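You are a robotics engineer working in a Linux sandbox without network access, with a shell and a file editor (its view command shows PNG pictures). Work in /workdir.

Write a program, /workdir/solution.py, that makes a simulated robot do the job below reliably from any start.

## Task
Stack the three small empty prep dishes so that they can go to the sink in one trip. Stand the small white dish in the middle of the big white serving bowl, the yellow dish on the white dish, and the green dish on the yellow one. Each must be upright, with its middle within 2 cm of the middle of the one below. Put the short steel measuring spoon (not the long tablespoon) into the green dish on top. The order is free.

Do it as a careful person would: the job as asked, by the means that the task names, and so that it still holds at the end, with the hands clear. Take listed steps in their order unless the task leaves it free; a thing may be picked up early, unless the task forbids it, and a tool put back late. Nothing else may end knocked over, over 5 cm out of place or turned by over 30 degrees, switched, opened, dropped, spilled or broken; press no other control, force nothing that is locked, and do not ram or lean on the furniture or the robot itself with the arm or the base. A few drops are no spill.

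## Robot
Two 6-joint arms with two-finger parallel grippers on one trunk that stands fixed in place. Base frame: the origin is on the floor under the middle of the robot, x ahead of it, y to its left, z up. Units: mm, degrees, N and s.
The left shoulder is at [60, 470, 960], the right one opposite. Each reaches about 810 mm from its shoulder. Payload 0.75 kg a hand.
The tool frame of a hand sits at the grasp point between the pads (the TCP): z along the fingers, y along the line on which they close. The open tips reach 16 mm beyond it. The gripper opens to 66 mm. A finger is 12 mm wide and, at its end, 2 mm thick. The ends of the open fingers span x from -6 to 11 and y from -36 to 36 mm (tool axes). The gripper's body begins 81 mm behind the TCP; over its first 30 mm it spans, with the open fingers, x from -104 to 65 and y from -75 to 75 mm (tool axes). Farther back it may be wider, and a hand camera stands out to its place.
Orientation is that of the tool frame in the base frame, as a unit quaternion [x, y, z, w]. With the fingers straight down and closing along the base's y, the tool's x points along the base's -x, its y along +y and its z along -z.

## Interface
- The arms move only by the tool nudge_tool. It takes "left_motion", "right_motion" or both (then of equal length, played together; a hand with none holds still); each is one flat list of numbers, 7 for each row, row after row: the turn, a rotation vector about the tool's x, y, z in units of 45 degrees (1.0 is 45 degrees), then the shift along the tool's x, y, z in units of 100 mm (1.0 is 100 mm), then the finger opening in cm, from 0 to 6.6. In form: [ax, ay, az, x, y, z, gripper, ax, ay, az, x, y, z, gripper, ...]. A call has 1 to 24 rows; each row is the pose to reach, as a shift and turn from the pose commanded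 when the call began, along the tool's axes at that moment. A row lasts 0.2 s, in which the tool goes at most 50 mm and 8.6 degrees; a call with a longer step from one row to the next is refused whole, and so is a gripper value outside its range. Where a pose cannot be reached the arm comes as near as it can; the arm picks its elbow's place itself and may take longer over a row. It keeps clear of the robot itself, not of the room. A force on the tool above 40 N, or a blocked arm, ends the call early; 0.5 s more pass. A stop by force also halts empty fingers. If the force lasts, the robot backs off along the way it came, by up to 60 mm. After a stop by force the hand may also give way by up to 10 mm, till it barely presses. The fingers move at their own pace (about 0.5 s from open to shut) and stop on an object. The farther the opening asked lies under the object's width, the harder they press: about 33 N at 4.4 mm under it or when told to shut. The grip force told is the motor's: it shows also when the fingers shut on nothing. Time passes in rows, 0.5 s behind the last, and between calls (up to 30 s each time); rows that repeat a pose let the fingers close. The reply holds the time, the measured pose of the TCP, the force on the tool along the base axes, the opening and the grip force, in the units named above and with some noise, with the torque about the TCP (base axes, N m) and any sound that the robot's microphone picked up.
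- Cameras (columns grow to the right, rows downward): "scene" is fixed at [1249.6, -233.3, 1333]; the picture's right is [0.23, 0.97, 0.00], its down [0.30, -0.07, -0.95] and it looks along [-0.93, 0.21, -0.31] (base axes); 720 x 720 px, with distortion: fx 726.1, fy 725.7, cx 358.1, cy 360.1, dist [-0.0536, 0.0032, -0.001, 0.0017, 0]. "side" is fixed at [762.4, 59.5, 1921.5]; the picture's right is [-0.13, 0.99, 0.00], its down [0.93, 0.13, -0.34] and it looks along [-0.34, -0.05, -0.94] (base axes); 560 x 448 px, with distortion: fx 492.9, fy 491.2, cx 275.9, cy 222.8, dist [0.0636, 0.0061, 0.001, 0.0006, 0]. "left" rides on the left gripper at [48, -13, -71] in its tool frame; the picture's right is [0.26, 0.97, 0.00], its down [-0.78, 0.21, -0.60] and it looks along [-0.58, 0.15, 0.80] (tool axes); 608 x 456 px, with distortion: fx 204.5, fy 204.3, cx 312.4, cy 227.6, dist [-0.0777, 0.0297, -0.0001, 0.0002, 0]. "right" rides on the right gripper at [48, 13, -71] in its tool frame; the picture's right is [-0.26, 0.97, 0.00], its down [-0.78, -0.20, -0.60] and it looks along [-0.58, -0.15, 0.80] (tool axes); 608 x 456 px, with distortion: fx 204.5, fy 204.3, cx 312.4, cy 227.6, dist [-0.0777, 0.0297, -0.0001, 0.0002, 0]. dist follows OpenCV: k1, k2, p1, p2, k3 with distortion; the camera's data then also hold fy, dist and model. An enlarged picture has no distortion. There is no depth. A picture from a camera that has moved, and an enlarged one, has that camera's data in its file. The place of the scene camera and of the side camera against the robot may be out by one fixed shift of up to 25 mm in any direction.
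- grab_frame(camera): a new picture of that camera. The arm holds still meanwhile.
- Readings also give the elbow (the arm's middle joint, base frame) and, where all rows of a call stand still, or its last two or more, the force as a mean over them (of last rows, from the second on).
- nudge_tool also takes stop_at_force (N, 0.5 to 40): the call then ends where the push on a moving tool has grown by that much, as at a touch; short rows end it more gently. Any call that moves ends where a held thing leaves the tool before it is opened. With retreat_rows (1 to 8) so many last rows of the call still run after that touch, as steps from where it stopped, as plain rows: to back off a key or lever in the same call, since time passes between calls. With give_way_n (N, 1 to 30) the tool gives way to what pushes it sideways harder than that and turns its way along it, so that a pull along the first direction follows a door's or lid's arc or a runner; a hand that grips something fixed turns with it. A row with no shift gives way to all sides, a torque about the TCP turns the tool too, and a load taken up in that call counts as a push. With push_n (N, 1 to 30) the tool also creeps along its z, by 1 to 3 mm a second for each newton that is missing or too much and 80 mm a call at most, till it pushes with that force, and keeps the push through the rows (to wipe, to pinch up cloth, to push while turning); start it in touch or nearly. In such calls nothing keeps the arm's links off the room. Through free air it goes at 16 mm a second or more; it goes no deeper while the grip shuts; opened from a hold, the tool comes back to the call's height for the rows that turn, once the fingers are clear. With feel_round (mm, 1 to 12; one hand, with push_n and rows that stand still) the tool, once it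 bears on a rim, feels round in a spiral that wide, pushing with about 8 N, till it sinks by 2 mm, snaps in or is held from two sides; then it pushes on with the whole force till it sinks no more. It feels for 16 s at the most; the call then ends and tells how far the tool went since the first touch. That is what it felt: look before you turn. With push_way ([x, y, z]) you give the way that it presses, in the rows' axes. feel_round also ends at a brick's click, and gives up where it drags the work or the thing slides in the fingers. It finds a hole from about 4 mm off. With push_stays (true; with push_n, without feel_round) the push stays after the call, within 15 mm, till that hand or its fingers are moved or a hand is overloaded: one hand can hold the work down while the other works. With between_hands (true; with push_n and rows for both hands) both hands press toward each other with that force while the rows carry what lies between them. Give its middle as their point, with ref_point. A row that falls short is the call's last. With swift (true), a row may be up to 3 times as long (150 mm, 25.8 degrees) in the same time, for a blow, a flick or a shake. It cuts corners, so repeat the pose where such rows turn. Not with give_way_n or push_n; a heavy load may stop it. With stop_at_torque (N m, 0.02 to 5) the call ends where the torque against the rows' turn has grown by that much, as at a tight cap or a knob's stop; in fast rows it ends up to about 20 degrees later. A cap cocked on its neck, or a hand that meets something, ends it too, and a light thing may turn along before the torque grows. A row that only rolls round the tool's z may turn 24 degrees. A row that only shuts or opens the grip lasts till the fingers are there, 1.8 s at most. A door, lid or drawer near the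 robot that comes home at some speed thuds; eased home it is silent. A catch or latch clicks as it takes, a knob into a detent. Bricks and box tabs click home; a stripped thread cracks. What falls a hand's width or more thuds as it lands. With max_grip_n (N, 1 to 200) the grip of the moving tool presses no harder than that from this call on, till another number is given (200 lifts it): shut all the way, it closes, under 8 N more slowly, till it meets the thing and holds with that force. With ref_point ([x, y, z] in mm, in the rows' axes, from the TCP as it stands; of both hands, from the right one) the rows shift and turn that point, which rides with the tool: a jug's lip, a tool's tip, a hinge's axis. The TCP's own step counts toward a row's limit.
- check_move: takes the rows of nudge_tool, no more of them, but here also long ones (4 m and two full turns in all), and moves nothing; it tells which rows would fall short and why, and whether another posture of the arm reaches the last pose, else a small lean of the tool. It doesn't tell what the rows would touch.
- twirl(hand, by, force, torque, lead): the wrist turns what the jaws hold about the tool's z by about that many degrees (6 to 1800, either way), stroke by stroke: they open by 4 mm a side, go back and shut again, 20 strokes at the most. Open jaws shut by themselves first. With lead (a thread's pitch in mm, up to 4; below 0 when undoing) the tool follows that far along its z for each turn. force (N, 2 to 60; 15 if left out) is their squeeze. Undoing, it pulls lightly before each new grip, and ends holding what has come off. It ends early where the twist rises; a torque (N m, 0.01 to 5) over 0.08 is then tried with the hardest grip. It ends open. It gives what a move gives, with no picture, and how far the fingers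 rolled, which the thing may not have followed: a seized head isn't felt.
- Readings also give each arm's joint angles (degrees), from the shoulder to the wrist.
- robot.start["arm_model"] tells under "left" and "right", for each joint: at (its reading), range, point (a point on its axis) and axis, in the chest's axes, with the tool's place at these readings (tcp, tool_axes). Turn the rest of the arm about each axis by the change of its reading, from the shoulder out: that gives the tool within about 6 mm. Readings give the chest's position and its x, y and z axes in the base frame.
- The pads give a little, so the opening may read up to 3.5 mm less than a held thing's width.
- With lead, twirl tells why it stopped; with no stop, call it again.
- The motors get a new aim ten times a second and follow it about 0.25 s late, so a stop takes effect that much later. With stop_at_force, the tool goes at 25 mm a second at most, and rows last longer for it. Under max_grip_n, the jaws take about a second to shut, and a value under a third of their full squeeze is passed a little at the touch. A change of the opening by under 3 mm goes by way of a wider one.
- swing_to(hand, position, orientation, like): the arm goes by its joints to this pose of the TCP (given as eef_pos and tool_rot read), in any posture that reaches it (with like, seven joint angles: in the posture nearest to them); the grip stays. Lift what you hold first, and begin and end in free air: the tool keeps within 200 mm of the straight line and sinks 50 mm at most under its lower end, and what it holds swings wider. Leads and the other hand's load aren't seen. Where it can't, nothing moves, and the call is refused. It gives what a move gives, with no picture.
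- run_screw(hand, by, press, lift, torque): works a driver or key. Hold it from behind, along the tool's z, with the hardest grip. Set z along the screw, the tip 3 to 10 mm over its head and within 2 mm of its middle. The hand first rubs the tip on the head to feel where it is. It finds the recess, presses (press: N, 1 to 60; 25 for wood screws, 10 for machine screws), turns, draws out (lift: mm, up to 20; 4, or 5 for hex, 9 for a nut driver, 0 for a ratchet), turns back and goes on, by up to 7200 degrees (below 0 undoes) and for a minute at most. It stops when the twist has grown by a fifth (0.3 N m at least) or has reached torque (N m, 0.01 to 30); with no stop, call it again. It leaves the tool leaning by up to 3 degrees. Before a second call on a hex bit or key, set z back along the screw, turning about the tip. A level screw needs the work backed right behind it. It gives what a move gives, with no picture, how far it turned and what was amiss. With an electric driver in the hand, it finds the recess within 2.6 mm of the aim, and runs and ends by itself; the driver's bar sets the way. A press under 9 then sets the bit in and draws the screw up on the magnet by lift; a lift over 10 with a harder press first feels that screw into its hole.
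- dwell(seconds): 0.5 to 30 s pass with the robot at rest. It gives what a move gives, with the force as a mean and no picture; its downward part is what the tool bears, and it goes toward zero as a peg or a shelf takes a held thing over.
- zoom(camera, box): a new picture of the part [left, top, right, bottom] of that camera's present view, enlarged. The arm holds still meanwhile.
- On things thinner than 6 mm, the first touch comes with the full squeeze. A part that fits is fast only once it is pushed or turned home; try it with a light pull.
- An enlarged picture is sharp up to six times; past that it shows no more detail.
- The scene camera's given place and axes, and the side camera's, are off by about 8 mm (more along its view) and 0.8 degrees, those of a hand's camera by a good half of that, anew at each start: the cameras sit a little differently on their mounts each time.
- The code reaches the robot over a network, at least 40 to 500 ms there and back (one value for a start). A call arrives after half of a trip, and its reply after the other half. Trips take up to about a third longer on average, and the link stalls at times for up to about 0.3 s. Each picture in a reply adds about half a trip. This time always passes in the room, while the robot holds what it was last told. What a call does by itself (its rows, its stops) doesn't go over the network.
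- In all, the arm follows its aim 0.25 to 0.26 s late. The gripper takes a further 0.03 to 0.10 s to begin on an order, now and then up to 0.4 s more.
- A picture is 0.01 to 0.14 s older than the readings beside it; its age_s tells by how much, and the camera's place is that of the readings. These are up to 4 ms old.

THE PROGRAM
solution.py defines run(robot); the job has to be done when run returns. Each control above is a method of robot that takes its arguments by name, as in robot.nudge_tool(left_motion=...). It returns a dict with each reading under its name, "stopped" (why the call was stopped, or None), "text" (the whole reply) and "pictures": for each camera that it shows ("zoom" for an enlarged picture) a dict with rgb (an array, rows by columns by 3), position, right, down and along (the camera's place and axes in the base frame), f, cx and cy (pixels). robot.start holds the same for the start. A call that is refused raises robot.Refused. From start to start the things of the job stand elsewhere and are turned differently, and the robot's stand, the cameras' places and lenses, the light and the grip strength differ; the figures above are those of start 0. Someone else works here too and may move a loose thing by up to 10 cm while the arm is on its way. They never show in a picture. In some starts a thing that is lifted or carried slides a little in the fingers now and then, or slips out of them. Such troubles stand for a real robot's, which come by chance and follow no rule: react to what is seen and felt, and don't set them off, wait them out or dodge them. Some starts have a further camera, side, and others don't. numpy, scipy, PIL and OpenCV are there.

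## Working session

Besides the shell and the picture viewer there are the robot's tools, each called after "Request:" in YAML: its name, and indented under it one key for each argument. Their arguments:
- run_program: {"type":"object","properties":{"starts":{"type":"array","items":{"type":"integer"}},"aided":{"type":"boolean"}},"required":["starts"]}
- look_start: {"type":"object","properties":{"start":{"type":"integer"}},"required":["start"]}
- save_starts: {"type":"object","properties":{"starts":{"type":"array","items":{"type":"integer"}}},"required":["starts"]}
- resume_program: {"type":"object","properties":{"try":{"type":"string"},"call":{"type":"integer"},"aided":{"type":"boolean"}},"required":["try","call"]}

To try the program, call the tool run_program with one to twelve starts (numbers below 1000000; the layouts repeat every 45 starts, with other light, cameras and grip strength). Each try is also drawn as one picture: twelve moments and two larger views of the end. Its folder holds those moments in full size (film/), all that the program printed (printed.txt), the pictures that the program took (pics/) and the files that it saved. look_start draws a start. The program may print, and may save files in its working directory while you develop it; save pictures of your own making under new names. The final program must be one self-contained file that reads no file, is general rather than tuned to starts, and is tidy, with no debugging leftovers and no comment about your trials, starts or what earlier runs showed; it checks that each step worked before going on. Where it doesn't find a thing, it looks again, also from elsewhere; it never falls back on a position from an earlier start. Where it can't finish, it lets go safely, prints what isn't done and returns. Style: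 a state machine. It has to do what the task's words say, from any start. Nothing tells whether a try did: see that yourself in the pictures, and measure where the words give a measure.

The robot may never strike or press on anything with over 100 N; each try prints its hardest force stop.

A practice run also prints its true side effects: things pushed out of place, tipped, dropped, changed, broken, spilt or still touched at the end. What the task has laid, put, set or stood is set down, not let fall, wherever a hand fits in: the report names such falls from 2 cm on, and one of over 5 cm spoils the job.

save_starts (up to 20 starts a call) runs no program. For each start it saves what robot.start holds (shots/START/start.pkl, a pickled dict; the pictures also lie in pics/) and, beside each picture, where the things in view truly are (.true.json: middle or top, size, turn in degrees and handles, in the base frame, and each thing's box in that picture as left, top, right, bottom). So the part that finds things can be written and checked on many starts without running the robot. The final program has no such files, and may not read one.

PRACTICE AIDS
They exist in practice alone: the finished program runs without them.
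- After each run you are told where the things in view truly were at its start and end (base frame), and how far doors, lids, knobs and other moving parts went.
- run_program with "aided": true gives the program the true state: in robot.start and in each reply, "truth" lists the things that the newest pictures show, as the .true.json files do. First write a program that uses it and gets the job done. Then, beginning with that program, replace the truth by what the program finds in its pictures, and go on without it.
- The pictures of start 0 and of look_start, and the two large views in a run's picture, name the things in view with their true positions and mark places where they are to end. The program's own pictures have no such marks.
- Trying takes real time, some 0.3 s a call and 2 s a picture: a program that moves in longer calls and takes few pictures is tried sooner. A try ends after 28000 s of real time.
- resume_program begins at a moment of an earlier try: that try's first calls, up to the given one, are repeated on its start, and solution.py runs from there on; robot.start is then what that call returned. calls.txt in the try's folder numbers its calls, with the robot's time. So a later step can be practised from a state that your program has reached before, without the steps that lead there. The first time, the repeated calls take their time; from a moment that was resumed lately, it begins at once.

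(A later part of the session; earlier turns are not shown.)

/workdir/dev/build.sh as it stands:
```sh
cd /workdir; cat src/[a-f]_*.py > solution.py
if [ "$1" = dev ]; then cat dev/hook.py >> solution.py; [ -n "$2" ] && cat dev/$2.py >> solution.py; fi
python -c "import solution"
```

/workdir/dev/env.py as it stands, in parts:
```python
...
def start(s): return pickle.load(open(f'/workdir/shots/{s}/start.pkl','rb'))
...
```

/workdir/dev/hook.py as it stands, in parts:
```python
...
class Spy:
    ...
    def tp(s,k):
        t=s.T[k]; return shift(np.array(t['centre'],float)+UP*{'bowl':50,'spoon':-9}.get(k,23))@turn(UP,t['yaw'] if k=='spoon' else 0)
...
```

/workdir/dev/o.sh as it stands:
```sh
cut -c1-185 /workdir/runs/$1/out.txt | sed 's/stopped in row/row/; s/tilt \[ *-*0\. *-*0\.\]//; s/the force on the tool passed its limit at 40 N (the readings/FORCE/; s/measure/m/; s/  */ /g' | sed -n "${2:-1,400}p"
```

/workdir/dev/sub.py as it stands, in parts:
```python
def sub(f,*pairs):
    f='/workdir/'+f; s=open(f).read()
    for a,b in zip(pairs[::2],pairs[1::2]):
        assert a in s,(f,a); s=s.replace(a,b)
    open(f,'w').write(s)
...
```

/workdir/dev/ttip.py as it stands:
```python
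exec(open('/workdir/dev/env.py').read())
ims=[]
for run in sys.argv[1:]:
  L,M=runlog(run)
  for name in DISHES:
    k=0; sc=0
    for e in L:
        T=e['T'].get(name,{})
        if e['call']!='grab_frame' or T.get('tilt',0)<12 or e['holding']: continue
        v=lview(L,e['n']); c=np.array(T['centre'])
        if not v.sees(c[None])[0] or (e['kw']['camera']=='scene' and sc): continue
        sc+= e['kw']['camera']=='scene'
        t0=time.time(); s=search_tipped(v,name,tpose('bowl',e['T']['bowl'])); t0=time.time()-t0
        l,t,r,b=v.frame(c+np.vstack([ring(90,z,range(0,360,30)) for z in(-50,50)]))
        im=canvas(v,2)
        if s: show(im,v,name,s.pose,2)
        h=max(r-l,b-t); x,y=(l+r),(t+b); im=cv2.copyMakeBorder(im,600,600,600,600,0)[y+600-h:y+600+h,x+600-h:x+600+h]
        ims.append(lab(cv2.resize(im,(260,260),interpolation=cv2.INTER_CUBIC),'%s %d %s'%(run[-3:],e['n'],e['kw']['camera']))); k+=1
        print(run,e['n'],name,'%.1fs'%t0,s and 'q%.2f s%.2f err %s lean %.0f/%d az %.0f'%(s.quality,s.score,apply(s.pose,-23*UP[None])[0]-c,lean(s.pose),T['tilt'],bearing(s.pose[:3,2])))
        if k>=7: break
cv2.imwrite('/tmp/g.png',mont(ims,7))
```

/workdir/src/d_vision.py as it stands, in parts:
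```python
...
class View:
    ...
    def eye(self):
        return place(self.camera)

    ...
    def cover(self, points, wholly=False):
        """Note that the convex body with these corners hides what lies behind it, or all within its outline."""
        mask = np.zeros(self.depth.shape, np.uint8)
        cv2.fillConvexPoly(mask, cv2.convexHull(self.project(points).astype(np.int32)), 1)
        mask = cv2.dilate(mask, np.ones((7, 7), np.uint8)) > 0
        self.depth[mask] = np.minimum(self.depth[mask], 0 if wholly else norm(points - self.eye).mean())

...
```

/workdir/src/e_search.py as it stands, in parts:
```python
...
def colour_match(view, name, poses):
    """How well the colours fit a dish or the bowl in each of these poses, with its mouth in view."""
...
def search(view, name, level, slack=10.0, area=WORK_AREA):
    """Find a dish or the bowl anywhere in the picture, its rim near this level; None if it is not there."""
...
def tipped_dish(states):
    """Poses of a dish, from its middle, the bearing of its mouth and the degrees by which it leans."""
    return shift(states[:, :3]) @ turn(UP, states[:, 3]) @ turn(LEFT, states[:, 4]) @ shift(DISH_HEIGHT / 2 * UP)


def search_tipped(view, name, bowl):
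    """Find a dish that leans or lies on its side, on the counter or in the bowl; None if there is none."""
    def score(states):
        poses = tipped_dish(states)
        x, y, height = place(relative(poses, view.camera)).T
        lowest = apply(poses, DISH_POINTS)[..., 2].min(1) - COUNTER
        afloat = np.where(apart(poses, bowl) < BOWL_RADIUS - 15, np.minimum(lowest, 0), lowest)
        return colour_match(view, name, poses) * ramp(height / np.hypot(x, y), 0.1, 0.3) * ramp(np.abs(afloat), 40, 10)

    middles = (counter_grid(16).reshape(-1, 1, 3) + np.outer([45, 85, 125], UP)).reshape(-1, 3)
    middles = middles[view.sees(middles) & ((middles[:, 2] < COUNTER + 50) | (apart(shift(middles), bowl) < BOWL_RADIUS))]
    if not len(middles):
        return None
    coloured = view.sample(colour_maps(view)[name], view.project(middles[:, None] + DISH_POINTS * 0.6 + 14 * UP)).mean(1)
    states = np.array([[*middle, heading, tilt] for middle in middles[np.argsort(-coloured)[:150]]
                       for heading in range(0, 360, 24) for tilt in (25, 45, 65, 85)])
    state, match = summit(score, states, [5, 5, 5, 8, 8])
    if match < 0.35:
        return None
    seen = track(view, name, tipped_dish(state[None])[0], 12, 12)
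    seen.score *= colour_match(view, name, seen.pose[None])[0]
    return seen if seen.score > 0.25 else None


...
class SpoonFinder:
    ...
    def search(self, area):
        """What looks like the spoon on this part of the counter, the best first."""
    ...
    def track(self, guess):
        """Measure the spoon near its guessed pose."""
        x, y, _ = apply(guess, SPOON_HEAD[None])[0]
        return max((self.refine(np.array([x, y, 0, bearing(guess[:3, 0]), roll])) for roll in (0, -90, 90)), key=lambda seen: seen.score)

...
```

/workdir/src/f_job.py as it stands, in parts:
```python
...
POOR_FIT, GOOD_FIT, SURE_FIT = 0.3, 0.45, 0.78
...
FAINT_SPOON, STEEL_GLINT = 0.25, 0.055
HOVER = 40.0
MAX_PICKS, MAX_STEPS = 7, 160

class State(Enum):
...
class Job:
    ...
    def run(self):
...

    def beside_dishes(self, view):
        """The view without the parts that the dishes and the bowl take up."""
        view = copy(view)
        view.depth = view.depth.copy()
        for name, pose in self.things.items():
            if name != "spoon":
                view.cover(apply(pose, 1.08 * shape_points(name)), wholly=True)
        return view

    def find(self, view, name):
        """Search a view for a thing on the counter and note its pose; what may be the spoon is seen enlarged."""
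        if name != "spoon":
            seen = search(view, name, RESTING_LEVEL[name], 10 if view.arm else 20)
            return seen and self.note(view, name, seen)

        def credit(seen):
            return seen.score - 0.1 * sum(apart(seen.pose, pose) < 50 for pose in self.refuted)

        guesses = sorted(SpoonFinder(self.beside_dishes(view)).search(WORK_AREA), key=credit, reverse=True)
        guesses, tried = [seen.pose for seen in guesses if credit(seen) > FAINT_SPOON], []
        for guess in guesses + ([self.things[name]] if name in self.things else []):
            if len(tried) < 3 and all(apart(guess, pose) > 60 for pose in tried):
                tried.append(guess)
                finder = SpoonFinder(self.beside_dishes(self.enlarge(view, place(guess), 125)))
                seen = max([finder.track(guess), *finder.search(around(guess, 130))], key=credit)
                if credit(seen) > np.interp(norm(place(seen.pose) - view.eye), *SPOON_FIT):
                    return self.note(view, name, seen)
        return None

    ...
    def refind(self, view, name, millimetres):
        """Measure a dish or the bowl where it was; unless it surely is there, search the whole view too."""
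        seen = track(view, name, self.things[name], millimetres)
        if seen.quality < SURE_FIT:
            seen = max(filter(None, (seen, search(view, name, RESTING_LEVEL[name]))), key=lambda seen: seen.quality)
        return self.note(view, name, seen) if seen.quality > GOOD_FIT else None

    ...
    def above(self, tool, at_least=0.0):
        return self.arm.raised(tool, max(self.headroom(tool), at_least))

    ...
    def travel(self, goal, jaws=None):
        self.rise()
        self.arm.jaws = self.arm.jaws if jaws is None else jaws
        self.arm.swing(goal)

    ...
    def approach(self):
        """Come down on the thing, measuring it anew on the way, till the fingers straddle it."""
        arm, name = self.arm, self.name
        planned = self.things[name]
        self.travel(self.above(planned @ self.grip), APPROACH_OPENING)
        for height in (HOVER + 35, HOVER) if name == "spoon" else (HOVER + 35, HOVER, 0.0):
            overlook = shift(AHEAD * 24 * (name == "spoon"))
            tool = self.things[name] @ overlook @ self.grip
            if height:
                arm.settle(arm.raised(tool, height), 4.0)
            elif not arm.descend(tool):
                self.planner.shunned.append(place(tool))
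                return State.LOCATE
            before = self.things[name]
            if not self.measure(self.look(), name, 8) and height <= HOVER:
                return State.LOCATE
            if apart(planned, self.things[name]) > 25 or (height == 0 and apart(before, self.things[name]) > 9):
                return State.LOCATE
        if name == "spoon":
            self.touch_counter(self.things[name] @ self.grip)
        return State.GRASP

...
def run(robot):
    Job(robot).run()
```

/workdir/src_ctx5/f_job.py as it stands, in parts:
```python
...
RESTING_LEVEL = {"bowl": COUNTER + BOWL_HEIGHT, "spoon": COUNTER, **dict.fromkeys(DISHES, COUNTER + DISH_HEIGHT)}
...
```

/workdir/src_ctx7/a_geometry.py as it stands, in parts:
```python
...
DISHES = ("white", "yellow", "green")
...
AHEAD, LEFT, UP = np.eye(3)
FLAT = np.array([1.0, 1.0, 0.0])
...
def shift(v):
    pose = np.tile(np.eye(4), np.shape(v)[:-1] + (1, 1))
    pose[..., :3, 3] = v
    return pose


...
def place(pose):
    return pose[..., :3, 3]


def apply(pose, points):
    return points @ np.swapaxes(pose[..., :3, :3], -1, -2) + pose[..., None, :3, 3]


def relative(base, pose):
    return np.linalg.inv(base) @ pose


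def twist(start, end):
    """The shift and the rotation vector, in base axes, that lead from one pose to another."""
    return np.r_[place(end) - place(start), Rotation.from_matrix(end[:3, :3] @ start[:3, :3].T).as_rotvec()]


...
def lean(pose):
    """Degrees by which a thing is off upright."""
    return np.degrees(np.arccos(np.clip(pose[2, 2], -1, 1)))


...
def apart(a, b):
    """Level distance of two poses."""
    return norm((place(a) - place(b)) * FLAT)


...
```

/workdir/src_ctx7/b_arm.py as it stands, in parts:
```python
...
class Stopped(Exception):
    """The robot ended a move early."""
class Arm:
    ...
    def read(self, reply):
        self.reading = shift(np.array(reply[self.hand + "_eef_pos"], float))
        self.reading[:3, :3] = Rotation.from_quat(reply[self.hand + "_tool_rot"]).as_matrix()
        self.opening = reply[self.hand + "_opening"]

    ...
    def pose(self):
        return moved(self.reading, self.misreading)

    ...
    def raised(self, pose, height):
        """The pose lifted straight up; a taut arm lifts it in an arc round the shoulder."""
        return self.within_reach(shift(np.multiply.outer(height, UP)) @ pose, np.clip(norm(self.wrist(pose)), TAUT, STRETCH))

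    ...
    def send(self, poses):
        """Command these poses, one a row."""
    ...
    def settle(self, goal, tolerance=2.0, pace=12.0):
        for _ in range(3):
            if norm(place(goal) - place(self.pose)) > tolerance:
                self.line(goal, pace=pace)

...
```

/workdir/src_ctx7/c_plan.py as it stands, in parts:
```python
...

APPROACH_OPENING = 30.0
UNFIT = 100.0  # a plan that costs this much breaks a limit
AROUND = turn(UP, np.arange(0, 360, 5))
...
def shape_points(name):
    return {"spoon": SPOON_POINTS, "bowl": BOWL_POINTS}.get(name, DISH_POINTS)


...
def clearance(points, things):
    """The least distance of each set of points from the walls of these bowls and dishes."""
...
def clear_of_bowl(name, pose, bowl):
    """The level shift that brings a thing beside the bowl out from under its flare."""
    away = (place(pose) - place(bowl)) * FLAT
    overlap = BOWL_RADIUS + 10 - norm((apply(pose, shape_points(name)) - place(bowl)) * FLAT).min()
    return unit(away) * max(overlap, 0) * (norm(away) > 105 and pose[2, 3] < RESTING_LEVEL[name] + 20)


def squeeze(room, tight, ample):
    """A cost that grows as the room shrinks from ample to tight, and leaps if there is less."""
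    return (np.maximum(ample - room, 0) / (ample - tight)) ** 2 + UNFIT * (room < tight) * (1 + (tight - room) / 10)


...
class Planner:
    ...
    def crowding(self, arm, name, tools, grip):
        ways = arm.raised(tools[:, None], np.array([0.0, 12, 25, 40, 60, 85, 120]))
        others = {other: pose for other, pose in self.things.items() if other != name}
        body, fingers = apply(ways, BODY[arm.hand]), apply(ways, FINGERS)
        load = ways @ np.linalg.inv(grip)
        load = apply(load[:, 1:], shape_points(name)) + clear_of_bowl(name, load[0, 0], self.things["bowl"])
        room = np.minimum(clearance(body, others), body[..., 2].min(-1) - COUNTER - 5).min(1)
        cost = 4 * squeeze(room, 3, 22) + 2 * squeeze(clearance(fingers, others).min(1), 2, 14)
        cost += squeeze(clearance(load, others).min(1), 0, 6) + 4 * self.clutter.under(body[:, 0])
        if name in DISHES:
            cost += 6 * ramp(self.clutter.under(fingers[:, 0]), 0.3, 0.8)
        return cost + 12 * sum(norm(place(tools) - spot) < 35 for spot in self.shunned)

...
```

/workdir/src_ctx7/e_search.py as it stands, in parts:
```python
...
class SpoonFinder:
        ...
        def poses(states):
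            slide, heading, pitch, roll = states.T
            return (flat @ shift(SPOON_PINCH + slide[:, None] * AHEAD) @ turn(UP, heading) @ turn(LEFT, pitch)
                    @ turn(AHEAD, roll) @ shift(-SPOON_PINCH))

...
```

View /tmp/g.png

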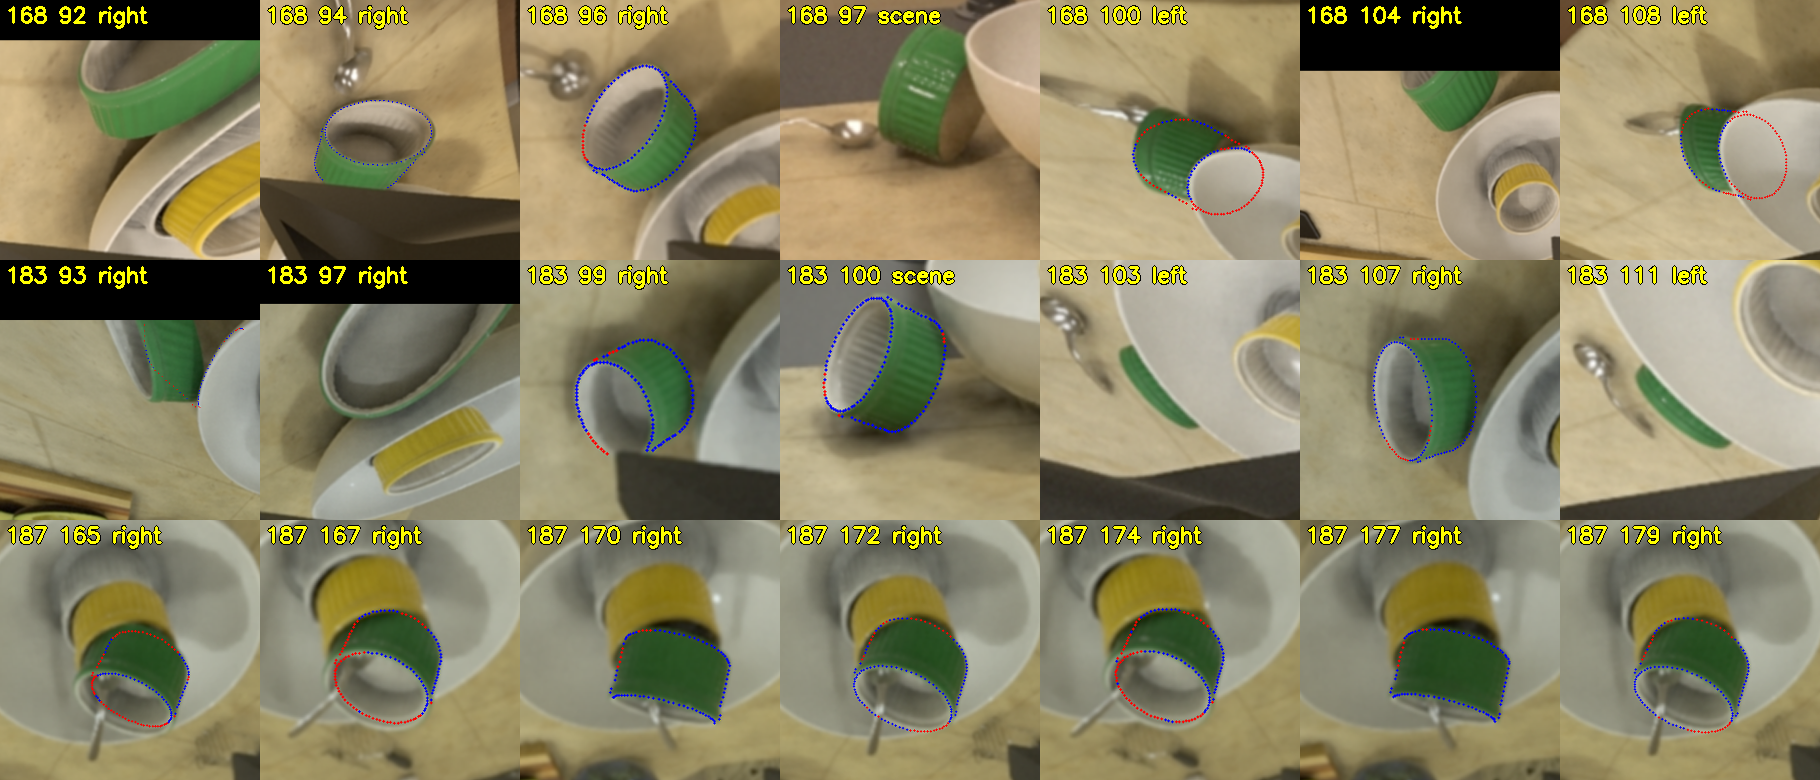

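```bash
cd /workdir && export OMP_NUM_THREADS=1 && python - <<'EOF'
exec(open('/workdir/dev/sub.py').read())
sub('src/e_search.py','''    seen = track(view, name, tipped_dish(state[None])[0], 12, 12)
    seen.score *= colour_match(view, name, seen.pose[None])[0]
    return seen if seen.score > 0.25 else None''','''    guesses = shift(np.outer([-0.2, -0.1, 0, 0.1], state[:3] - view.eye)) @ tipped_dish(state[None])
    seen = max((track(view, name, guess, 12, 12) for guess in guesses), key=lambda seen: seen.score)
    seen.score *= colour_match(view, name, seen.pose[None])[0]
    return seen if seen.score > 0.45 else None''')
sub('src/c_plan.py','''APPROACH_OPENING = 30.0
''','''APPROACH_OPENING, HOVER = 30.0, 40.0
''','''def squeeze(room''','''def backed_off(arm, tool, axis, height):
    """The tool withdrawn from a thing: along the thing's axis till it is out of its mouth, then upward."""
    out = np.minimum(height, HOVER)[..., None] * (axis - UP)
    return arm.raised(shift(out * FLAT) @ tool, height + out[..., 2])


def squeeze(room''',
'''        ways = arm.raised(tools[:, None], np.array([0.0, 12, 25, 40, 60, 85, 120]))
''','''        heights, resting = np.array([0.0, 12, 25, 40, 60, 85, 120]), tools[0] @ np.linalg.inv(grip)
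        tipped = name in DISHES and lean(resting) > 20
        ways = backed_off(arm, tools[:, None], resting[:3, 2] if tipped else UP, heights)
''','''        load = ways @ np.linalg.inv(grip)
        load = apply(load[:, 1:], shape_points(name)) + clear_of_bowl(name, load[0, 0], self.things["bowl"])
''','''        load = apply(ways[:, 1:] @ np.linalg.inv(grip), shape_points(name)) + clear_of_bowl(name, resting, self.things["bowl"])
''','''        cost += squeeze(clearance(load, others).min(1), 0, 6) + 4''','''        cost += squeeze(clearance(load, {} if tipped else others).min(1), 0, 6) + 4''')
sub('src/f_job.py','HOVER = 40.0\n','',
'''    def find(self, view, name):
''','''    def sight(self, view, name):
        """Search a view for the bowl or a dish; a dish that has been handled may have tipped over."""
        seen = search(view, name, RESTING_LEVEL[name], 10 if view.arm else 20)
        if self.picks.get(name) and not (seen and seen.quality > SURE_FIT):
            tipped = search_tipped(self.beside_dishes(view, name) if name == "white" else view, name, self.things["bowl"])
            seen = max(filter(None, (seen, tipped)), key=lambda seen: seen.score, default=None)
        return seen

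    def find(self, view, name):
''','''            seen = search(view, name, RESTING_LEVEL[name], 10 if view.arm else 20)
            return seen and''','''            seen = self.sight(view, name)
            return seen and''','(seen, search(view, name, RESTING_LEVEL[name]))','(seen, self.sight(view, name))',
'''    def beside_dishes(self, view):
        """The view without the parts that the dishes and the bowl take up."""''','''    def beside_dishes(self, view, sought="spoon"):
        """The view without the parts that the bowl and the dishes take up, except for the one sought."""''',
'''            if name != "spoon":
                view.cover(apply(pose, 1.08''','''            if name not in (sought, "spoon"):
                view.cover(apply(pose, 1.08''',
'''                arm.settle(arm.raised(tool, height), 4.0)
            elif''','''                arm.settle(backed_off(arm, tool, self.things[name][:3, 2], height), 4.0)
            elif''','''        self.travel(self.above(planned @ self.grip), APPROACH_OPENING)''','''        self.travel(self.above(backed_off(arm, planned @ self.grip, planned[:3, 2], HOVER)), APPROACH_OPENING)''')
EOF
python dev/ttip.py 018_start168 020_start183 020_start187 | grep -v None; sh dev/build.sh dev; sh dev/o.sh 020_start183 | grep -A3 TEXT;  sh dev/o.sh 018_start168 | grep -A3 TEXT
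```

```text
018_start168 94 green 1.3s q0.88 s0.48 err [-2.9 -1.2  7.5] lean 78/77 az -126
018_start168 96 green 1.4s q0.83 s0.75 err [-9.3 -2.3 -2.2] lean 75/77 az -127
020_start183 99 green 1.3s q0.81 s0.55 err [-0.7 -4.8 -0.7] lean 59/61 az -80
020_start183 100 green 1.4s q0.80 s0.73 err [-32.5 -17.3   3.6] lean 60/61 az -75
020_start183 107 green 1.5s q0.79 s0.54 err [-1.1 -4.8 -0.2] lean 60/61 az -79
020_start187 165 green 1.4s q0.60 s0.53 err [-0.5  5.1  2.7] lean 28/29 az -51
020_start187 167 green 1.4s q0.58 s0.47 err [ 2.3 -1.4 -8. ] lean 29/29 az -51
020_start187 170 green 1.3s q0.81 s0.66 err [-0.5 17.   2.9] lean 29/29 az -49
020_start187 172 green 1.4s q0.61 s0.56 err [-1.9  5.1 -1. ] lean 28/29 az -51
020_start187 174 green 1.4s q0.57 s0.46 err [ 1.4 -1.  -8. ] lean 29/29 az -51
020_start187 177 green 1.2s q0.82 s0.69 err [-1.  17.2  2.7] lean 29/29 az -49
020_start187 179 green 1.2s q0.62 s0.56 err [-2.   5.  -0.9] lean 28/29 az -50
88 TEXT row 14 (right hand): the held thing left the tool; the commanded pose is now th [336.8, -21.8, 1118.9] [-7.6, -12.3, -5.8] []
91 t176 RECOVER green right -> INSPECT open 30.0 [439.0, -114.0, 956.0] tilt 61
93 refind bowl q0.96 s0.80 err [ 0.5 -5.7 1.1] [-1.3 -0.5 -1.6]
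93 m yellow q0.61 s0.55 err [ 0.7 -5.9 -1.7] [-1.3 -0.5 -1.6]
85 TEXT row 14 (right hand): the held thing left the tool; the commanded pose is now th [359.2, -116.3, 1125.1] [7.2, 6.9, 8.9] []
88 t203 RECOVER green right -> INSPECT open 30.0 [379.0, -177.0, 955.0] tilt 77
90 refind bowl q0.97 s0.81 err [-2.6 -3.8 -0.2] [-0.3 -0.4 -1.2]
90 m yellow q0.63 s0.57 err [-2.5 -4.1 -2.9] [-0.3 -0.4 -1.2]
```

```bash
cd /workdir && export OMP_NUM_THREADS=1 && cat > dev/exp_resume.py <<'EOF'

def MAIN(job,spy):
    real=job.survey
    def survey():
        real(); spy.grab_frame(camera='scene')
        for k in ('bowl','white','yellow'): job.things[k]=spy.tp(k)
        job.things.pop('green',None)
        job.stack.update({k:place(job.things[k])-place(job.things['bowl']) for k in ('white','yellow')})
        job.picks.update(white=1,yellow=1,green=1,spoon=int(spy.T['spoon']['centre'][2]>960)); job.bowl_pulled=True
        return State.INSPECT
    job.survey=survey; job.run()
EOF
sh dev/build.sh dev exp_resume
```

```text
(no output)
```

Request:
resume_program:
  try: "020_start183"
  call: 88
  aided: true

```text
start 183: the program ran to its end; ended at 338 s after 76 calls; force stops 0; side effects: none; picture: runs/021_start183/film.png
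truly, at the start (base frame, mm): dish of diced onion middle [363.0, 265.0, 933.0], turned 37.0 degrees; serving bowl top [408.0, 45.0, 918.0], turned -2.0 degrees; dish of chopped cilantro middle [573.0, 262.0, 933.0], turned 33.0 degrees; dish of lime juice middle [634.0, -167.0, 933.0], turned -174.0 degrees; steel measuring spoon middle [434.0, -254.0, 919.0], turned 153.0 degrees; serving bowl middle [408.0, 45.0, 960.0], turned -2.0 degrees
truly, at the end (base frame, mm): dish of diced onion middle [407.0, 45.0, 941.0], turned 39.0 degrees; serving bowl top [408.0, 45.0, 918.0], turned -2.0 degrees; dish of chopped cilantro middle [402.0, 49.0, 987.0], turned -15.0 degrees; dish of lime juice middle [400.0, 53.0, 1033.0], turned -47.0 degrees; steel measuring spoon middle [418.0, 83.0, 1047.0], turned -124.0 degrees
truly, parts that move: second worktop cupboard drawer slides from 0 (shut) to 340 (open) mm: 0 at the start, 0 to 0 on the way, 0 at the end; third worktop cupboard drawer slides from 0 (shut) to 340 (open) mm: 0 at the start, 0 to 0 on the way, 0 at the end
The dishes are stacked and the spoon is in the green one.
```

```bash
cd /workdir && sh dev/o.sh 021_start183 | sed -n '/INSPECT green/,/SET_DOWN green/p' | cut -c1-160
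```

```text
10 t200 INSPECT green left -> LOCATE open 65.9 [439.0, -114.0, 956.0] tilt 61
14 find green MISS 
15 find green q0.76 s0.68 err [-39.5 -35.5 -12.9] tilt [ 13.6 -47.8] 
17 refind green q0.76 s0.52 err [ 2.2 -24.7 -10.2] tilt [ 9.3 -48.6] [-0.6 -0.7 -1.3]
17 t219 LOCATE green right -> PLAN open 65.9 [439.0, -114.0, 956.0] tilt 61
17 t219 PLAN green right -> APPROACH open 65.9 [439.0, -114.0, 956.0] tilt 61 tilt 37 tip [ 4.5 42. -12. ] stop None
20 m green q0.82 s0.74 err [ 4.1 -18.4 -8.8] tilt [ 10.5 -48.9] [-0.6 -0.7 -1.3]
22 m green q0.75 s0.68 err [ 4. -18. -8.8] tilt [ 10.4 -49.1] [-0.6 -0.7 -1.3]
24 m green q0.87 s0.75 err [ 4.3 -18. -9.4] tilt [ 10.8 -49.1] [-0.6 -0.7 -1.3]
24 t233 APPROACH green right -> GRASP open 30.0 [439.0, -114.0, 956.0] tilt 61
27 held True open 5.5 tip [ 5.1 39.7 -11.5] tilt 37 err [ 3.4 -19.4 -9.9] [ 9. -50.8] 63
27 t237 GRASP green right -> CARRY open 5.5 [446.0, -124.0, 976.0] tilt 63
31 held True open 4.3 tip [ 4.9 41.5 -12.3] tilt 33 err [-0. -5.9 2.5] [-1.9 -3.2] 4
31 refind bowl q0.91 s0.67 err [ 3.3 -4.1 0. ] [-4. -0.1 -2.1]
31 t247 CARRY green right -> SET_DOWN open 4.3 [331.0, -19.0, 1103.0] tilt 4
33 held True open 4.3 tip [ 5.2 41.4 -12.6] tilt 33 err [ 1. -5. 0.4] [0.8 0.5] 1
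33 support yellow True change [-0.4 -2.3 0.9] rel [ 1.3 -0.8 0.5]
35 held True open 4.3 tip [ 4.9 41.5 -12.1] tilt 32 err [ 1.6 -4.3 0.2] [-0. 0.3] 1
35 support yellow True change [-0.5 1.1 -0.8] rel [ 0.2 -0.5 -0.1]
41 t266 SET_DOWN green right -> INSPECT open 30.0 [400.0, 53.0, 1033.0] tilt 0
```

Request:
resume_program:
  try: "018_start168"
  call: 85
  aided: true

```text
start 168: the program ran to its end; ended at 374 s after 78 calls; force stops 0; side effects: none; picture: runs/022_start168/film.png
truly, at the start (base frame, mm): dish of diced onion middle [317.0, 185.0, 933.0], turned -107.0 degrees; serving bowl top [468.0, -50.0, 918.0], turned -90.0 degrees; dish of chopped cilantro middle [605.0, 158.0, 933.0], turned -25.0 degrees; dish of lime juice middle [484.0, -345.0, 933.0], turned 136.0 degrees; steel measuring spoon middle [337.0, -277.0, 919.0], turned 74.0 degrees; serving bowl middle [468.0, -50.0, 960.0], turned -90.0 degrees
truly, at the end (base frame, mm): dish of diced onion middle [473.0, -53.0, 941.0], turned -12.0 degrees; serving bowl top [468.0, -49.0, 918.0], turned -90.0 degrees; dish of chopped cilantro middle [467.0, -48.0, 987.0], turned -70.0 degrees; dish of lime juice middle [463.0, -40.0, 1033.0], turned 62.0 degrees; steel measuring spoon middle [488.0, -17.0, 1047.0], turned -140.0 degrees
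The dishes are stacked and the spoon is in the green one.
```

Request:
resume_program:
  try: "020_start187"
  call: 164
  aided: true

```text
start 187: the program ran to its end; ended at 513 s after 59 calls; force stops 0; side effects: none; picture: runs/023_start187/film.png
truly, at the start (base frame, mm): dish of diced onion middle [585.0, 335.0, 933.0], turned -61.0 degrees; serving bowl top [591.0, -24.0, 918.0], turned 177.0 degrees; dish of chopped cilantro middle [619.0, 195.0, 933.0], turned -68.0 degrees; dish of lime juice middle [724.0, -255.0, 933.0], turned -109.0 degrees; steel measuring spoon middle [600.0, -349.0, 919.0], turned -100.0 degrees; kitchen scale tare button middle [464.0, 875.0, 929.0], slid to -0.0 (shut 0.0, open 2.0); serving bowl middle [591.0, -24.0, 960.0], turned 177.0 degrees
truly, at the end (base frame, mm): dish of diced onion middle [554.0, -10.0, 941.0], turned -81.0 degrees; serving bowl top [554.0, -9.0, 918.0], turned 175.0 degrees; dish of chopped cilantro middle [544.0, -7.0, 987.0], turned -70.0 degrees; dish of lime juice middle [543.0, 0.0, 1033.0], turned -68.0 degrees; steel measuring spoon middle [574.0, -19.0, 1047.0], turned 162.0 degrees
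truly, parts that move: kitchen scale tare button slides from 0 (shut) to 2 (open) mm: -0 at the start, -0 to -0 on the way, -0 at the end; second worktop cupboard drawer slides from 0 (shut) to 340 (open) mm: 0 at the start, 0 to 0 on the way, 0 at the end; third worktop cupboard drawer slides from 0 (shut) to 340 (open) mm: 0 at the start, 0 to 0 on the way, 0 at the end; fourth worktop cupboard drawer slides from 0 (shut) to 340 (open) mm: 0 at the start, 0 to 0 on the way, 0 at the end
The dishes are stacked and the spoon is in the green one.
```

```bash
cd /workdir && export OMP_NUM_THREADS=1 && cat > dev/exp_drop.py <<'EOF'

DROP=DISHES
def MAIN(job,spy):
    rng=np.random.default_rng(int(spy.start['pictures']['scene']['rgb'].astype(int).sum())%100000)
    todo={k:rng.uniform(85,175) for k in DROP}
    for arm in job.arms.values():
        def mk(arm,send):
            def g(poses):
                k=job.name
                if job.holding and k in todo and spy.state in('CARRY','SET_DOWN') and job.stopover is None:
                    d=[apart(p@np.linalg.inv(job.grip),job.things['bowl']) for p in poses]
                    hit=[i for i,x in enumerate(d) if x<todo[k]]
                    if hit and hit[0]<21:
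                        i=hit[0]; poses=poses[:i+3]; rows=[]
                        for j,pose in enumerate(poses):
                            step=twist(np.eye(4),relative(arm.command,pose)); rows+=[*np.degrees(step[3:])/45,*step[:3]/100,3.0*(j>=i)]
                        r=spy.nudge_tool(**{arm.hand+'_motion':[float(x) for x in rows]}); arm.command=poses[-1]; arm.read(r); arm.jaws=30.
                        if r['stopped']: arm.command=arm.reading
                        spy.grab_frame(camera='scene'); T=spy.T[k]
                        print('DROP',k,'at %.0f'%todo.pop(k),'-> d %.0f z %.0f tilt %s'%(apart(spy.tp(k),spy.tp('bowl')),T['centre'][2],T['tilt']))
                        raise Stopped('left the tool')
                send(poses)
            return g
        arm.send=mk(arm,arm.send)
    job.run()
EOF
sh dev/build.sh dev exp_drop
```

```text
(no output)
```

Request:
run_program:
  starts: [193,194,195,196,197,198,199,200]
  aided: true

```text
start 193: the program ran to its end; ended at 208 s after 78 calls; force stops 0; side effects: onion dish tipped; onion dish was dropped, not set down; picture: runs/024_start193/film.png
truly, at the start (base frame, mm): dish of diced onion middle [315.0, 273.0, 933.0], turned 78.0 degrees; serving bowl top [382.0, 58.0, 918.0], turned 92.0 degrees; dish of chopped cilantro middle [591.0, 186.0, 933.0], turned -97.0 degrees; dish of lime juice middle [627.0, -55.0, 933.0], turned -153.0 degrees; steel measuring spoon middle [387.0, -180.0, 919.0], turned 28.0 degrees; serving bowl middle [382.0, 58.0, 960.0], turned 92.0 degrees
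truly, at the end (base frame, mm): dish of diced onion middle [385.0, 212.0, 954.0], turned 36.0 degrees; serving bowl top [382.0, 58.0, 918.0], turned 92.0 degrees; dish of chopped cilantro middle [591.0, 186.0, 933.0], turned -97.0 degrees; dish of lime juice middle [627.0, -55.0, 933.0], turned -153.0 degrees; steel measuring spoon middle [387.0, -180.0, 919.0], turned 28.0 degrees; potato masher middle [560.0, 475.0, 940.0], turned -90.0 degrees
truly, parts that move: third worktop cupboard drawer slides from 0 (shut) to 340 (open) mm: 0 at the start, 0 to 0 on the way, 0 at the end
DROP white at 119 -> d 154 z 954 tilt 87
CARRY: left the tool
The white is not to be seen.
Not in place: white, yellow, green, spoon

start 194: the program ran to its end; ended at 508 s after 228 calls; force stops 0; side effects: juice dish was dropped, not set down; herb dish was dropped, not set down; picture: runs/024_start194/film.png
truly, at the start (base frame, mm): dish of diced onion middle [423.0, 315.0, 933.0], turned 5.0 degrees; serving bowl top [410.0, 73.0, 918.0], turned -90.0 degrees; dish of chopped cilantro middle [627.0, 207.0, 933.0], turned 120.0 degrees; dish of lime juice middle [493.0, -164.0, 933.0], turned 93.0 degrees; steel measuring spoon middle [401.0, -191.0, 919.0], turned 86.0 degrees; serving bowl middle [410.0, 73.0, 960.0], turned -90.0 degrees
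truly, at the end (base frame, mm): dish of diced onion middle [413.0, 68.0, 941.0], turned 145.0 degrees; serving bowl top [410.0, 72.0, 918.0], turned -90.0 degrees; dish of chopped cilantro middle [409.0, 72.0, 987.0], turned 107.0 degrees; dish of lime juice middle [404.0, 77.0, 1033.0], turned 78.0 degrees; steel measuring spoon middle [431.0, 94.0, 1047.0], turned -166.0 degrees; potato masher middle [560.0, 493.0, 940.0], turned -90.0 degrees
DROP white at 147 -> d 160 z 955 tilt 68
CARRY: left the tool
DROP yellow at 162 -> d 169 z 933 tilt 0
CARRY: left the tool
DROP green at 174 -> d 199 z 933 tilt 0
CARRY: left the tool
The dishes are stacked and the spoon is in the green one.

start 195: the program ran to its end; ended at 201 s after 78 calls; force stops 0; side effects: onion dish tipped; onion dish was dropped, not set down; picture: runs/024_start195/film.png
truly, at the start (base frame, mm): dish of diced onion middle [303.0, 403.0, 933.0], turned -91.0 degrees; serving bowl top [366.0, 100.0, 918.0], turned -90.0 degrees; dish of chopped cilantro middle [583.0, 198.0, 933.0], turned 162.0 degrees; dish of lime juice middle [574.0, 0.0, 933.0], turned 175.0 degrees; steel measuring spoon middle [295.0, -101.0, 919.0], turned -101.0 degrees; serving bowl middle [366.0, 100.0, 960.0], turned -90.0 degrees; potato masher middle [516.0, 520.0, 940.0], turned -90.0 degrees
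truly, at the end (base frame, mm): dish of diced onion middle [330.0, 268.0, 953.0], turned -151.0 degrees; serving bowl top [366.0, 100.0, 918.0], turned -90.0 degrees; dish of chopped cilantro middle [583.0, 198.0, 933.0], turned 162.0 degrees; dish of lime juice middle [574.0, 0.0, 933.0], turned 175.0 degrees; steel measuring spoon middle [295.0, -101.0, 919.0], turned -101.0 degrees; potato masher middle [516.0, 520.0, 940.0], turned -90.0 degrees
truly, parts that move: second worktop cupboard drawer slides from 0 (shut) to 340 (open) mm: 0 at the start, 0 to 0 on the way, 0 at the end; third worktop cupboard drawer slides from 0 (shut) to 340 (open) mm: 0 at the start, 0 to 0 on the way, 0 at the end
DROP white at 112 -> d 172 z 953 tilt 86
CARRY: left the tool
The white is not to be seen.
Not in place: white, yellow, green, spoon

start 196: the program ran to its end; ended at 785 s after 318 calls; force stops 0; side effects: juice dish tipped; herb dish was dropped, not set down; juice dish was dropped, not set down; picture: runs/024_start196/film.png
truly, at the start (base frame, mm): dish of diced onion middle [383.0, 366.0, 933.0], turned 115.0 degrees; serving bowl top [382.0, 105.0, 918.0], turned 18.0 degrees; dish of chopped cilantro middle [658.0, 238.0, 933.0], turned 60.0 degrees; dish of lime juice middle [586.0, -161.0, 933.0], turned 76.0 degrees; steel measuring spoon middle [376.0, -257.0, 919.0], turned -96.0 degrees; serving bowl middle [382.0, 105.0, 960.0], turned 18.0 degrees; potato masher middle [560.0, 460.0, 940.0], turned -90.0 degrees
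truly, at the end (base frame, mm): dish of diced onion middle [397.0, 108.0, 941.0], turned -90.0 degrees; serving bowl top [382.0, 105.0, 918.0], turned 18.0 degrees; dish of chopped cilantro middle [397.0, 109.0, 986.0], turned 134.0 degrees; dish of lime juice middle [332.0, 84.0, 982.0], turned 111.0 degrees; steel measuring spoon middle [376.0, -257.0, 919.0], turned -96.0 degrees; potato masher middle [560.0, 460.0, 940.0], turned -90.0 degrees
DROP white at 99 -> d 151 z 954 tilt 87
CARRY: left the tool
DROP yellow at 163 -> d 173 z 933 tilt 0
CARRY: left the tool
DROP green at 145 -> d 71 z 984 tilt 41
SET_DOWN: left the tool
The white is not to be seen.
Not in place: white, yellow, green, spoon

start 197: the program ran to its end; ended at 491 s after 260 calls; force stops 0; side effects: juice dish was dropped, not set down; herb dish was dropped, not set down; picture: runs/024_start197/film.png
truly, at the start (base frame, mm): dish of diced onion middle [305.0, 316.0, 933.0], turned -120.0 degrees; serving bowl top [410.0, 30.0, 918.0], turned -90.0 degrees; dish of chopped cilantro middle [623.0, 208.0, 933.0], turned 51.0 degrees; dish of lime juice middle [566.0, -232.0, 933.0], turned -90.0 degrees; steel measuring spoon middle [409.0, -300.0, 919.0], turned 144.0 degrees; serving bowl middle [410.0, 30.0, 960.0], turned -90.0 degrees
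truly, at the end (base frame, mm): dish of diced onion middle [412.0, 30.0, 941.0], turned -158.0 degrees; serving bowl top [410.0, 30.0, 918.0], turned -90.0 degrees; dish of chopped cilantro middle [408.0, 35.0, 987.0], turned 55.0 degrees; dish of lime juice middle [406.0, 39.0, 1033.0], turned -13.0 degrees; steel measuring spoon middle [434.0, 43.0, 1046.0], turned -159.0 degrees; potato masher middle [560.0, 450.0, 940.0], turned -90.0 degrees
truly, parts that move: third worktop cupboard drawer slides from 0 (shut) to 340 (open) mm: 0 at the start, 0 to 0 on the way, 0 at the end
DROP white at 169 -> d 189 z 933 tilt 0
CARRY: left the tool
DROP yellow at 171 -> d 186 z 933 tilt 0
CARRY: left the tool
DROP green at 121 -> d 158 z 954 tilt 87
CARRY: left the tool
The dishes are stacked and the spoon is in the green one.

start 198: the program ran to its end; ended at 838 s after 359 calls; force stops 0; side effects: measuring spoon was dropped, not set down; picture: runs/024_start198/film.png
truly, at the start (base frame, mm): dish of diced onion middle [520.0, 392.0, 933.0], turned 51.0 degrees; serving bowl top [547.0, 57.0, 918.0], turned -89.0 degrees; dish of chopped cilantro middle [652.0, 263.0, 933.0], turned 69.0 degrees; dish of lime juice middle [662.0, -170.0, 933.0], turned 51.0 degrees; steel measuring spoon middle [525.0, -305.0, 919.0], turned 19.0 degrees; serving bowl middle [547.0, 57.0, 960.0], turned -89.0 degrees
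truly, at the end (base frame, mm): dish of diced onion middle [507.0, 49.0, 941.0], turned -9.0 degrees; serving bowl top [506.0, 51.0, 918.0], turned -79.0 degrees; dish of chopped cilantro middle [502.0, 55.0, 987.0], turned 125.0 degrees; dish of lime juice middle [493.0, 55.0, 1033.0], turned 9.0 degrees; steel measuring spoon middle [154.0, 83.0, 57.0], turned 103.0 degrees
truly, parts that move: second worktop cupboard drawer slides from 0 (shut) to 340 (open) mm: 0 at the start, 0 to 0 on the way, 0 at the end; third worktop cupboard drawer slides from 0 (shut) to 340 (open) mm: 0 at the start, 0 to 0 on the way, 0 at the end; fourth worktop cupboard drawer slides from 0 (shut) to 340 (open) mm: 0 at the start, 0 to 0 on the way, 0 at the end
DROP white at 147 -> d 160 z 933 tilt 0
CARRY: left the tool
DROP yellow at 147 -> d 150 z 933 tilt 0
CARRY: left the tool
DROP green at 141 -> d 148 z 954 tilt 87
CARRY: left the tool
CARRY: stopped in row 22 (right hand): the held thing left the tool; the commanded pose is now the measured one
The spoon is not to be seen.
Not in place: spoon

start 199: the program ran to its end; ended at 440 s after 198 calls; force stops 0; side effects: none; picture: runs/024_start199/film.png
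truly, at the start (base frame, mm): dish of diced onion middle [437.0, 313.0, 933.0], turned -173.0 degrees; serving bowl top [484.0, 37.0, 918.0], turned 178.0 degrees; dish of chopped cilantro middle [748.0, 194.0, 933.0], turned -136.0 degrees; dish of lime juice middle [598.0, -208.0, 933.0], turned 32.0 degrees; steel measuring spoon middle [555.0, -370.0, 919.0], turned -27.0 degrees; serving bowl middle [484.0, 37.0, 960.0], turned 178.0 degrees
truly, at the end (base frame, mm): dish of diced onion middle [487.0, 37.0, 941.0], turned -155.0 degrees; serving bowl top [484.0, 37.0, 918.0], turned 178.0 degrees; dish of chopped cilantro middle [481.0, 43.0, 987.0], turned -143.0 degrees; dish of lime juice middle [473.0, 47.0, 1033.0], turned 48.0 degrees; steel measuring spoon middle [500.0, 60.0, 1047.0], turned -146.0 degrees
DROP white at 154 -> d 158 z 933 tilt 0
CARRY: left the tool
DROP yellow at 171 -> d 188 z 933 tilt 0
CARRY: left the tool
DROP green at 164 -> d 177 z 933 tilt 0
CARRY: left the tool
The dishes are stacked and the spoon is in the green one.

start 200: the program ran to its end; ended at 1006 s after 313 calls; force stops 1, the hardest at 40 N; side effects: onion dish tipped; herb dish was dropped, not set down; picture: runs/024_start200/film.png
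truly, at the start (base frame, mm): dish of diced onion middle [388.0, 308.0, 933.0], turned 72.0 degrees; serving bowl top [483.0, -26.0, 918.0], turned -88.0 degrees; dish of chopped cilantro middle [535.0, 206.0, 933.0], turned 145.0 degrees; dish of lime juice middle [560.0, -328.0, 933.0], turned -136.0 degrees; steel measuring spoon middle [344.0, -291.0, 919.0], turned 73.0 degrees; serving bowl middle [483.0, -26.0, 960.0], turned -88.0 degrees
truly, at the end (base frame, mm): dish of diced onion middle [492.0, -24.0, 986.0], turned -129.0 degrees; serving bowl top [483.0, -26.0, 918.0], turned -88.0 degrees; dish of chopped cilantro middle [509.0, 159.0, 933.0], turned 132.0 degrees; dish of lime juice middle [492.0, -25.0, 941.0], turned -176.0 degrees; steel measuring spoon middle [344.0, -291.0, 919.0], turned 73.0 degrees; potato masher middle [560.0, 430.0, 940.0], turned -90.0 degrees
DROP white at 109 -> d 152 z 954 tilt 87
CARRY: left the tool
DROP yellow at 153 -> d 187 z 933 tilt 0
CARRY: left the tool
SET_DOWN: stopped in row 13 (left hand): the force on the tool passed its limit at 40 N (the readings are from after the stop); the commanded pose is now the measured one
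The white is not to be seen.
Not in place: white, yellow, green, spoon
```

```bash
cd /workdir && export OMP_NUM_THREADS=1 && sh dev/o.sh 024_start200 | grep -v "^[0-9]* \(held\|support\)" | sed -n '18,75p' | cut -c1-150; python dev/ttip.py 024_start193 024_start195 024_start196 024_start200 | grep white
```

```text
17 m white q0.84 s0.75 err [ 0.9 2.2 -0.2] [-0.3 1.3 -1.7]
17 t46 APPROACH white left -> GRASP open 30.0 [388.0, 308.0, 933.0] tilt 0
20 t50 GRASP white left -> CARRY open 6.0 [391.0, 309.0, 956.0] tilt 0
26 t64 RECOVER white left -> INSPECT open 30.0 [426.0, 115.0, 954.0] tilt 87
28 refind bowl q0.94 s0.80 err [ 5.5 6.3 -0.7] [ 1.6 0.4 -2.6]
28 t68 INSPECT white left -> LOCATE open 66.0 [426.0, 115.0, 954.0] tilt 87
30 refind white MISS 
32 refind white MISS 
32 t79 LOCATE white left -> LOCATE open 66.0 [426.0, 115.0, 954.0] tilt 87
35 find white MISS 
36 find white MISS 
39 find white q0.44 s0.33 err [ 24.7 -3. -22.7] [ 2.1 0.3 -2.6]
41 refind white MISS 
43 refind white MISS 
43 t121 LOCATE white left -> LOCATE open 66.0 [426.0, 115.0, 954.0] tilt 87
47 find white MISS 
48 find white MISS 
51 find white MISS 
52 find white MISS 
55 find white q0.44 s0.27 err [ 165.2 -446.3 -20.7] [-1.5 0.1 2.5]
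57 refind white q0.76 s0.62 err [ 126.2 -444.5 -22. ] [4.5 0. 5.3]
57 t174 LOCATE white right -> PLAN open 66.0 [426.0, 115.0, 954.0] tilt 87
57 t174 PLAN white right -> APPROACH open 66.0 [426.0, 115.0, 954.0] tilt 87 tilt 28 tip [ 3.2 42. -12. ] stop None
61 m white q0.68 s0.58 err [ 130.5 -442.2 -21.6] [6. 1.1 3.9]
63 m white q0.53 s0.47 err [ 132.8 -440.6 -21.1] [5.5 0.7 2.8]
65 m white q0.60 s0.53 err [ 134.5 -441.1 -20. ] [3.9 1.3 2. ]
65 t204 APPROACH white right -> GRASP open 30.0 [426.0, 115.0, 954.0] tilt 87
68 t210 GRASP white right -> CARRY open 5.2 [426.0, 115.0, 954.0] tilt 87
72 refind bowl q0.84 s0.62 err [-1.1 6.6 2.7] [-0.4 0.7 2.1]
72 t224 CARRY white right -> SET_DOWN open 5.2 [426.0, 115.0, 954.0] tilt 87
83 t248 SET_DOWN white right -> INSPECT open 30.4 [426.0, 115.0, 954.0] tilt 87
85 refind bowl q0.89 s0.75 err [-0.7 6.8 1.2] [-2.8 0.3 2.6]
85 m white q0.46 s0.40 err [ 60.3 -131.7 -15.4] [-2.8 0.3 2.6]
85 t251 INSPECT yellow right -> LOCATE open 66.0 [535.0, 206.0, 933.0] tilt 0
88 refind yellow q0.84 s0.76 err [-1.8 6.8 0.7] [-1.2 1. -1.4]
88 t262 LOCATE yellow left -> PLAN open 66.0 [535.0, 206.0, 933.0] tilt 0
88 t262 PLAN yellow left -> APPROACH open 66.0 [535.0, 206.0, 933.0] tilt 0 tilt 37 tip [ 6.8 42. -18. ] stop None
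91 m yellow q0.84 s0.72 err [ 1.7 3.9 -0.5] [ 0.3 1.7 -1.8]
93 m yellow q0.83 s0.74 err [ 1.8 4.2 -0.3] [ 0.8 1.9 -1.9]
95 m yellow q0.84 s0.72 err [ 2.9 4.4 -0.8] [ 1.1 1.8 -1.9]
95 t276 APPROACH yellow left -> GRASP open 30.0 [535.0, 206.0, 933.0] tilt 0
98 t280 GRASP yellow left -> CARRY open 5.2 [531.0, 209.0, 952.0] tilt 2
100 TEXT [471.0, 103.8, 1114.1] [-14.6, 13.1, -9.4] ['heard: thud']
104 t293 RECOVER yellow left -> INSPECT open 30.4 [509.0, 159.0, 933.0] tilt 0
106 refind bowl q0.90 s0.77 err [ 6.1 7.8 -0.5] [ 2.5 0.8 -2.7]
106 m white MISS 
108 refind bowl q0.93 s0.79 err [ 7.2 11.7 0.4] [ 1.9 0.7 -2.3]
108 m white MISS 
111 refind bowl q0.88 s0.75 err [5.7 2.5 0.6] [ 0.7 0.3 -2.9]
111 m white MISS 
111 t310 INSPECT yellow left -> INSPECT open 66.0 [509.0, 159.0, 933.0] tilt 0
113 refind bowl q0.91 s0.78 err [ 7.2 5.9 -0.2] [ 0.9 0.2 -3.1]
113 t316 INSPECT white left -> LOCATE open 66.0 [426.0, 115.0, 954.0] tilt 87
115 find white MISS 
116 find white MISS 
120 find white MISS 
121 find white MISS 
126 find white MISS 
024_start193 29 white 1.5s None
024_start193 31 white 1.4s None
024_start193 34 white 1.2s None
024_start193 36 white 1.2s None
024_start193 39 white 1.4s None
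024_start193 41 white 1.4s None
024_start193 44 white 1.3s None
024_start195 39 white 1.3s None
024_start195 41 white 1.3s None
024_start195 45 white 1.5s None
024_start195 48 white 1.4s None
024_start195 52 white 1.4s None
024_start195 75 white 1.3s None
024_start196 37 white 1.3s None
024_start196 40 white 1.3s None
024_start196 45 white 1.3s None
024_start196 46 white 1.5s None
024_start196 49 white 1.3s None
024_start196 53 white 1.4s None
024_start196 65 white 1.3s None
024_start200 32 white 1.3s None
024_start200 35 white 1.3s None
024_start200 36 white 1.4s None
024_start200 39 white 1.3s None
024_start200 41 white 1.3s None
024_start200 43 white 1.3s None
024_start200 47 white 1.3s None
```

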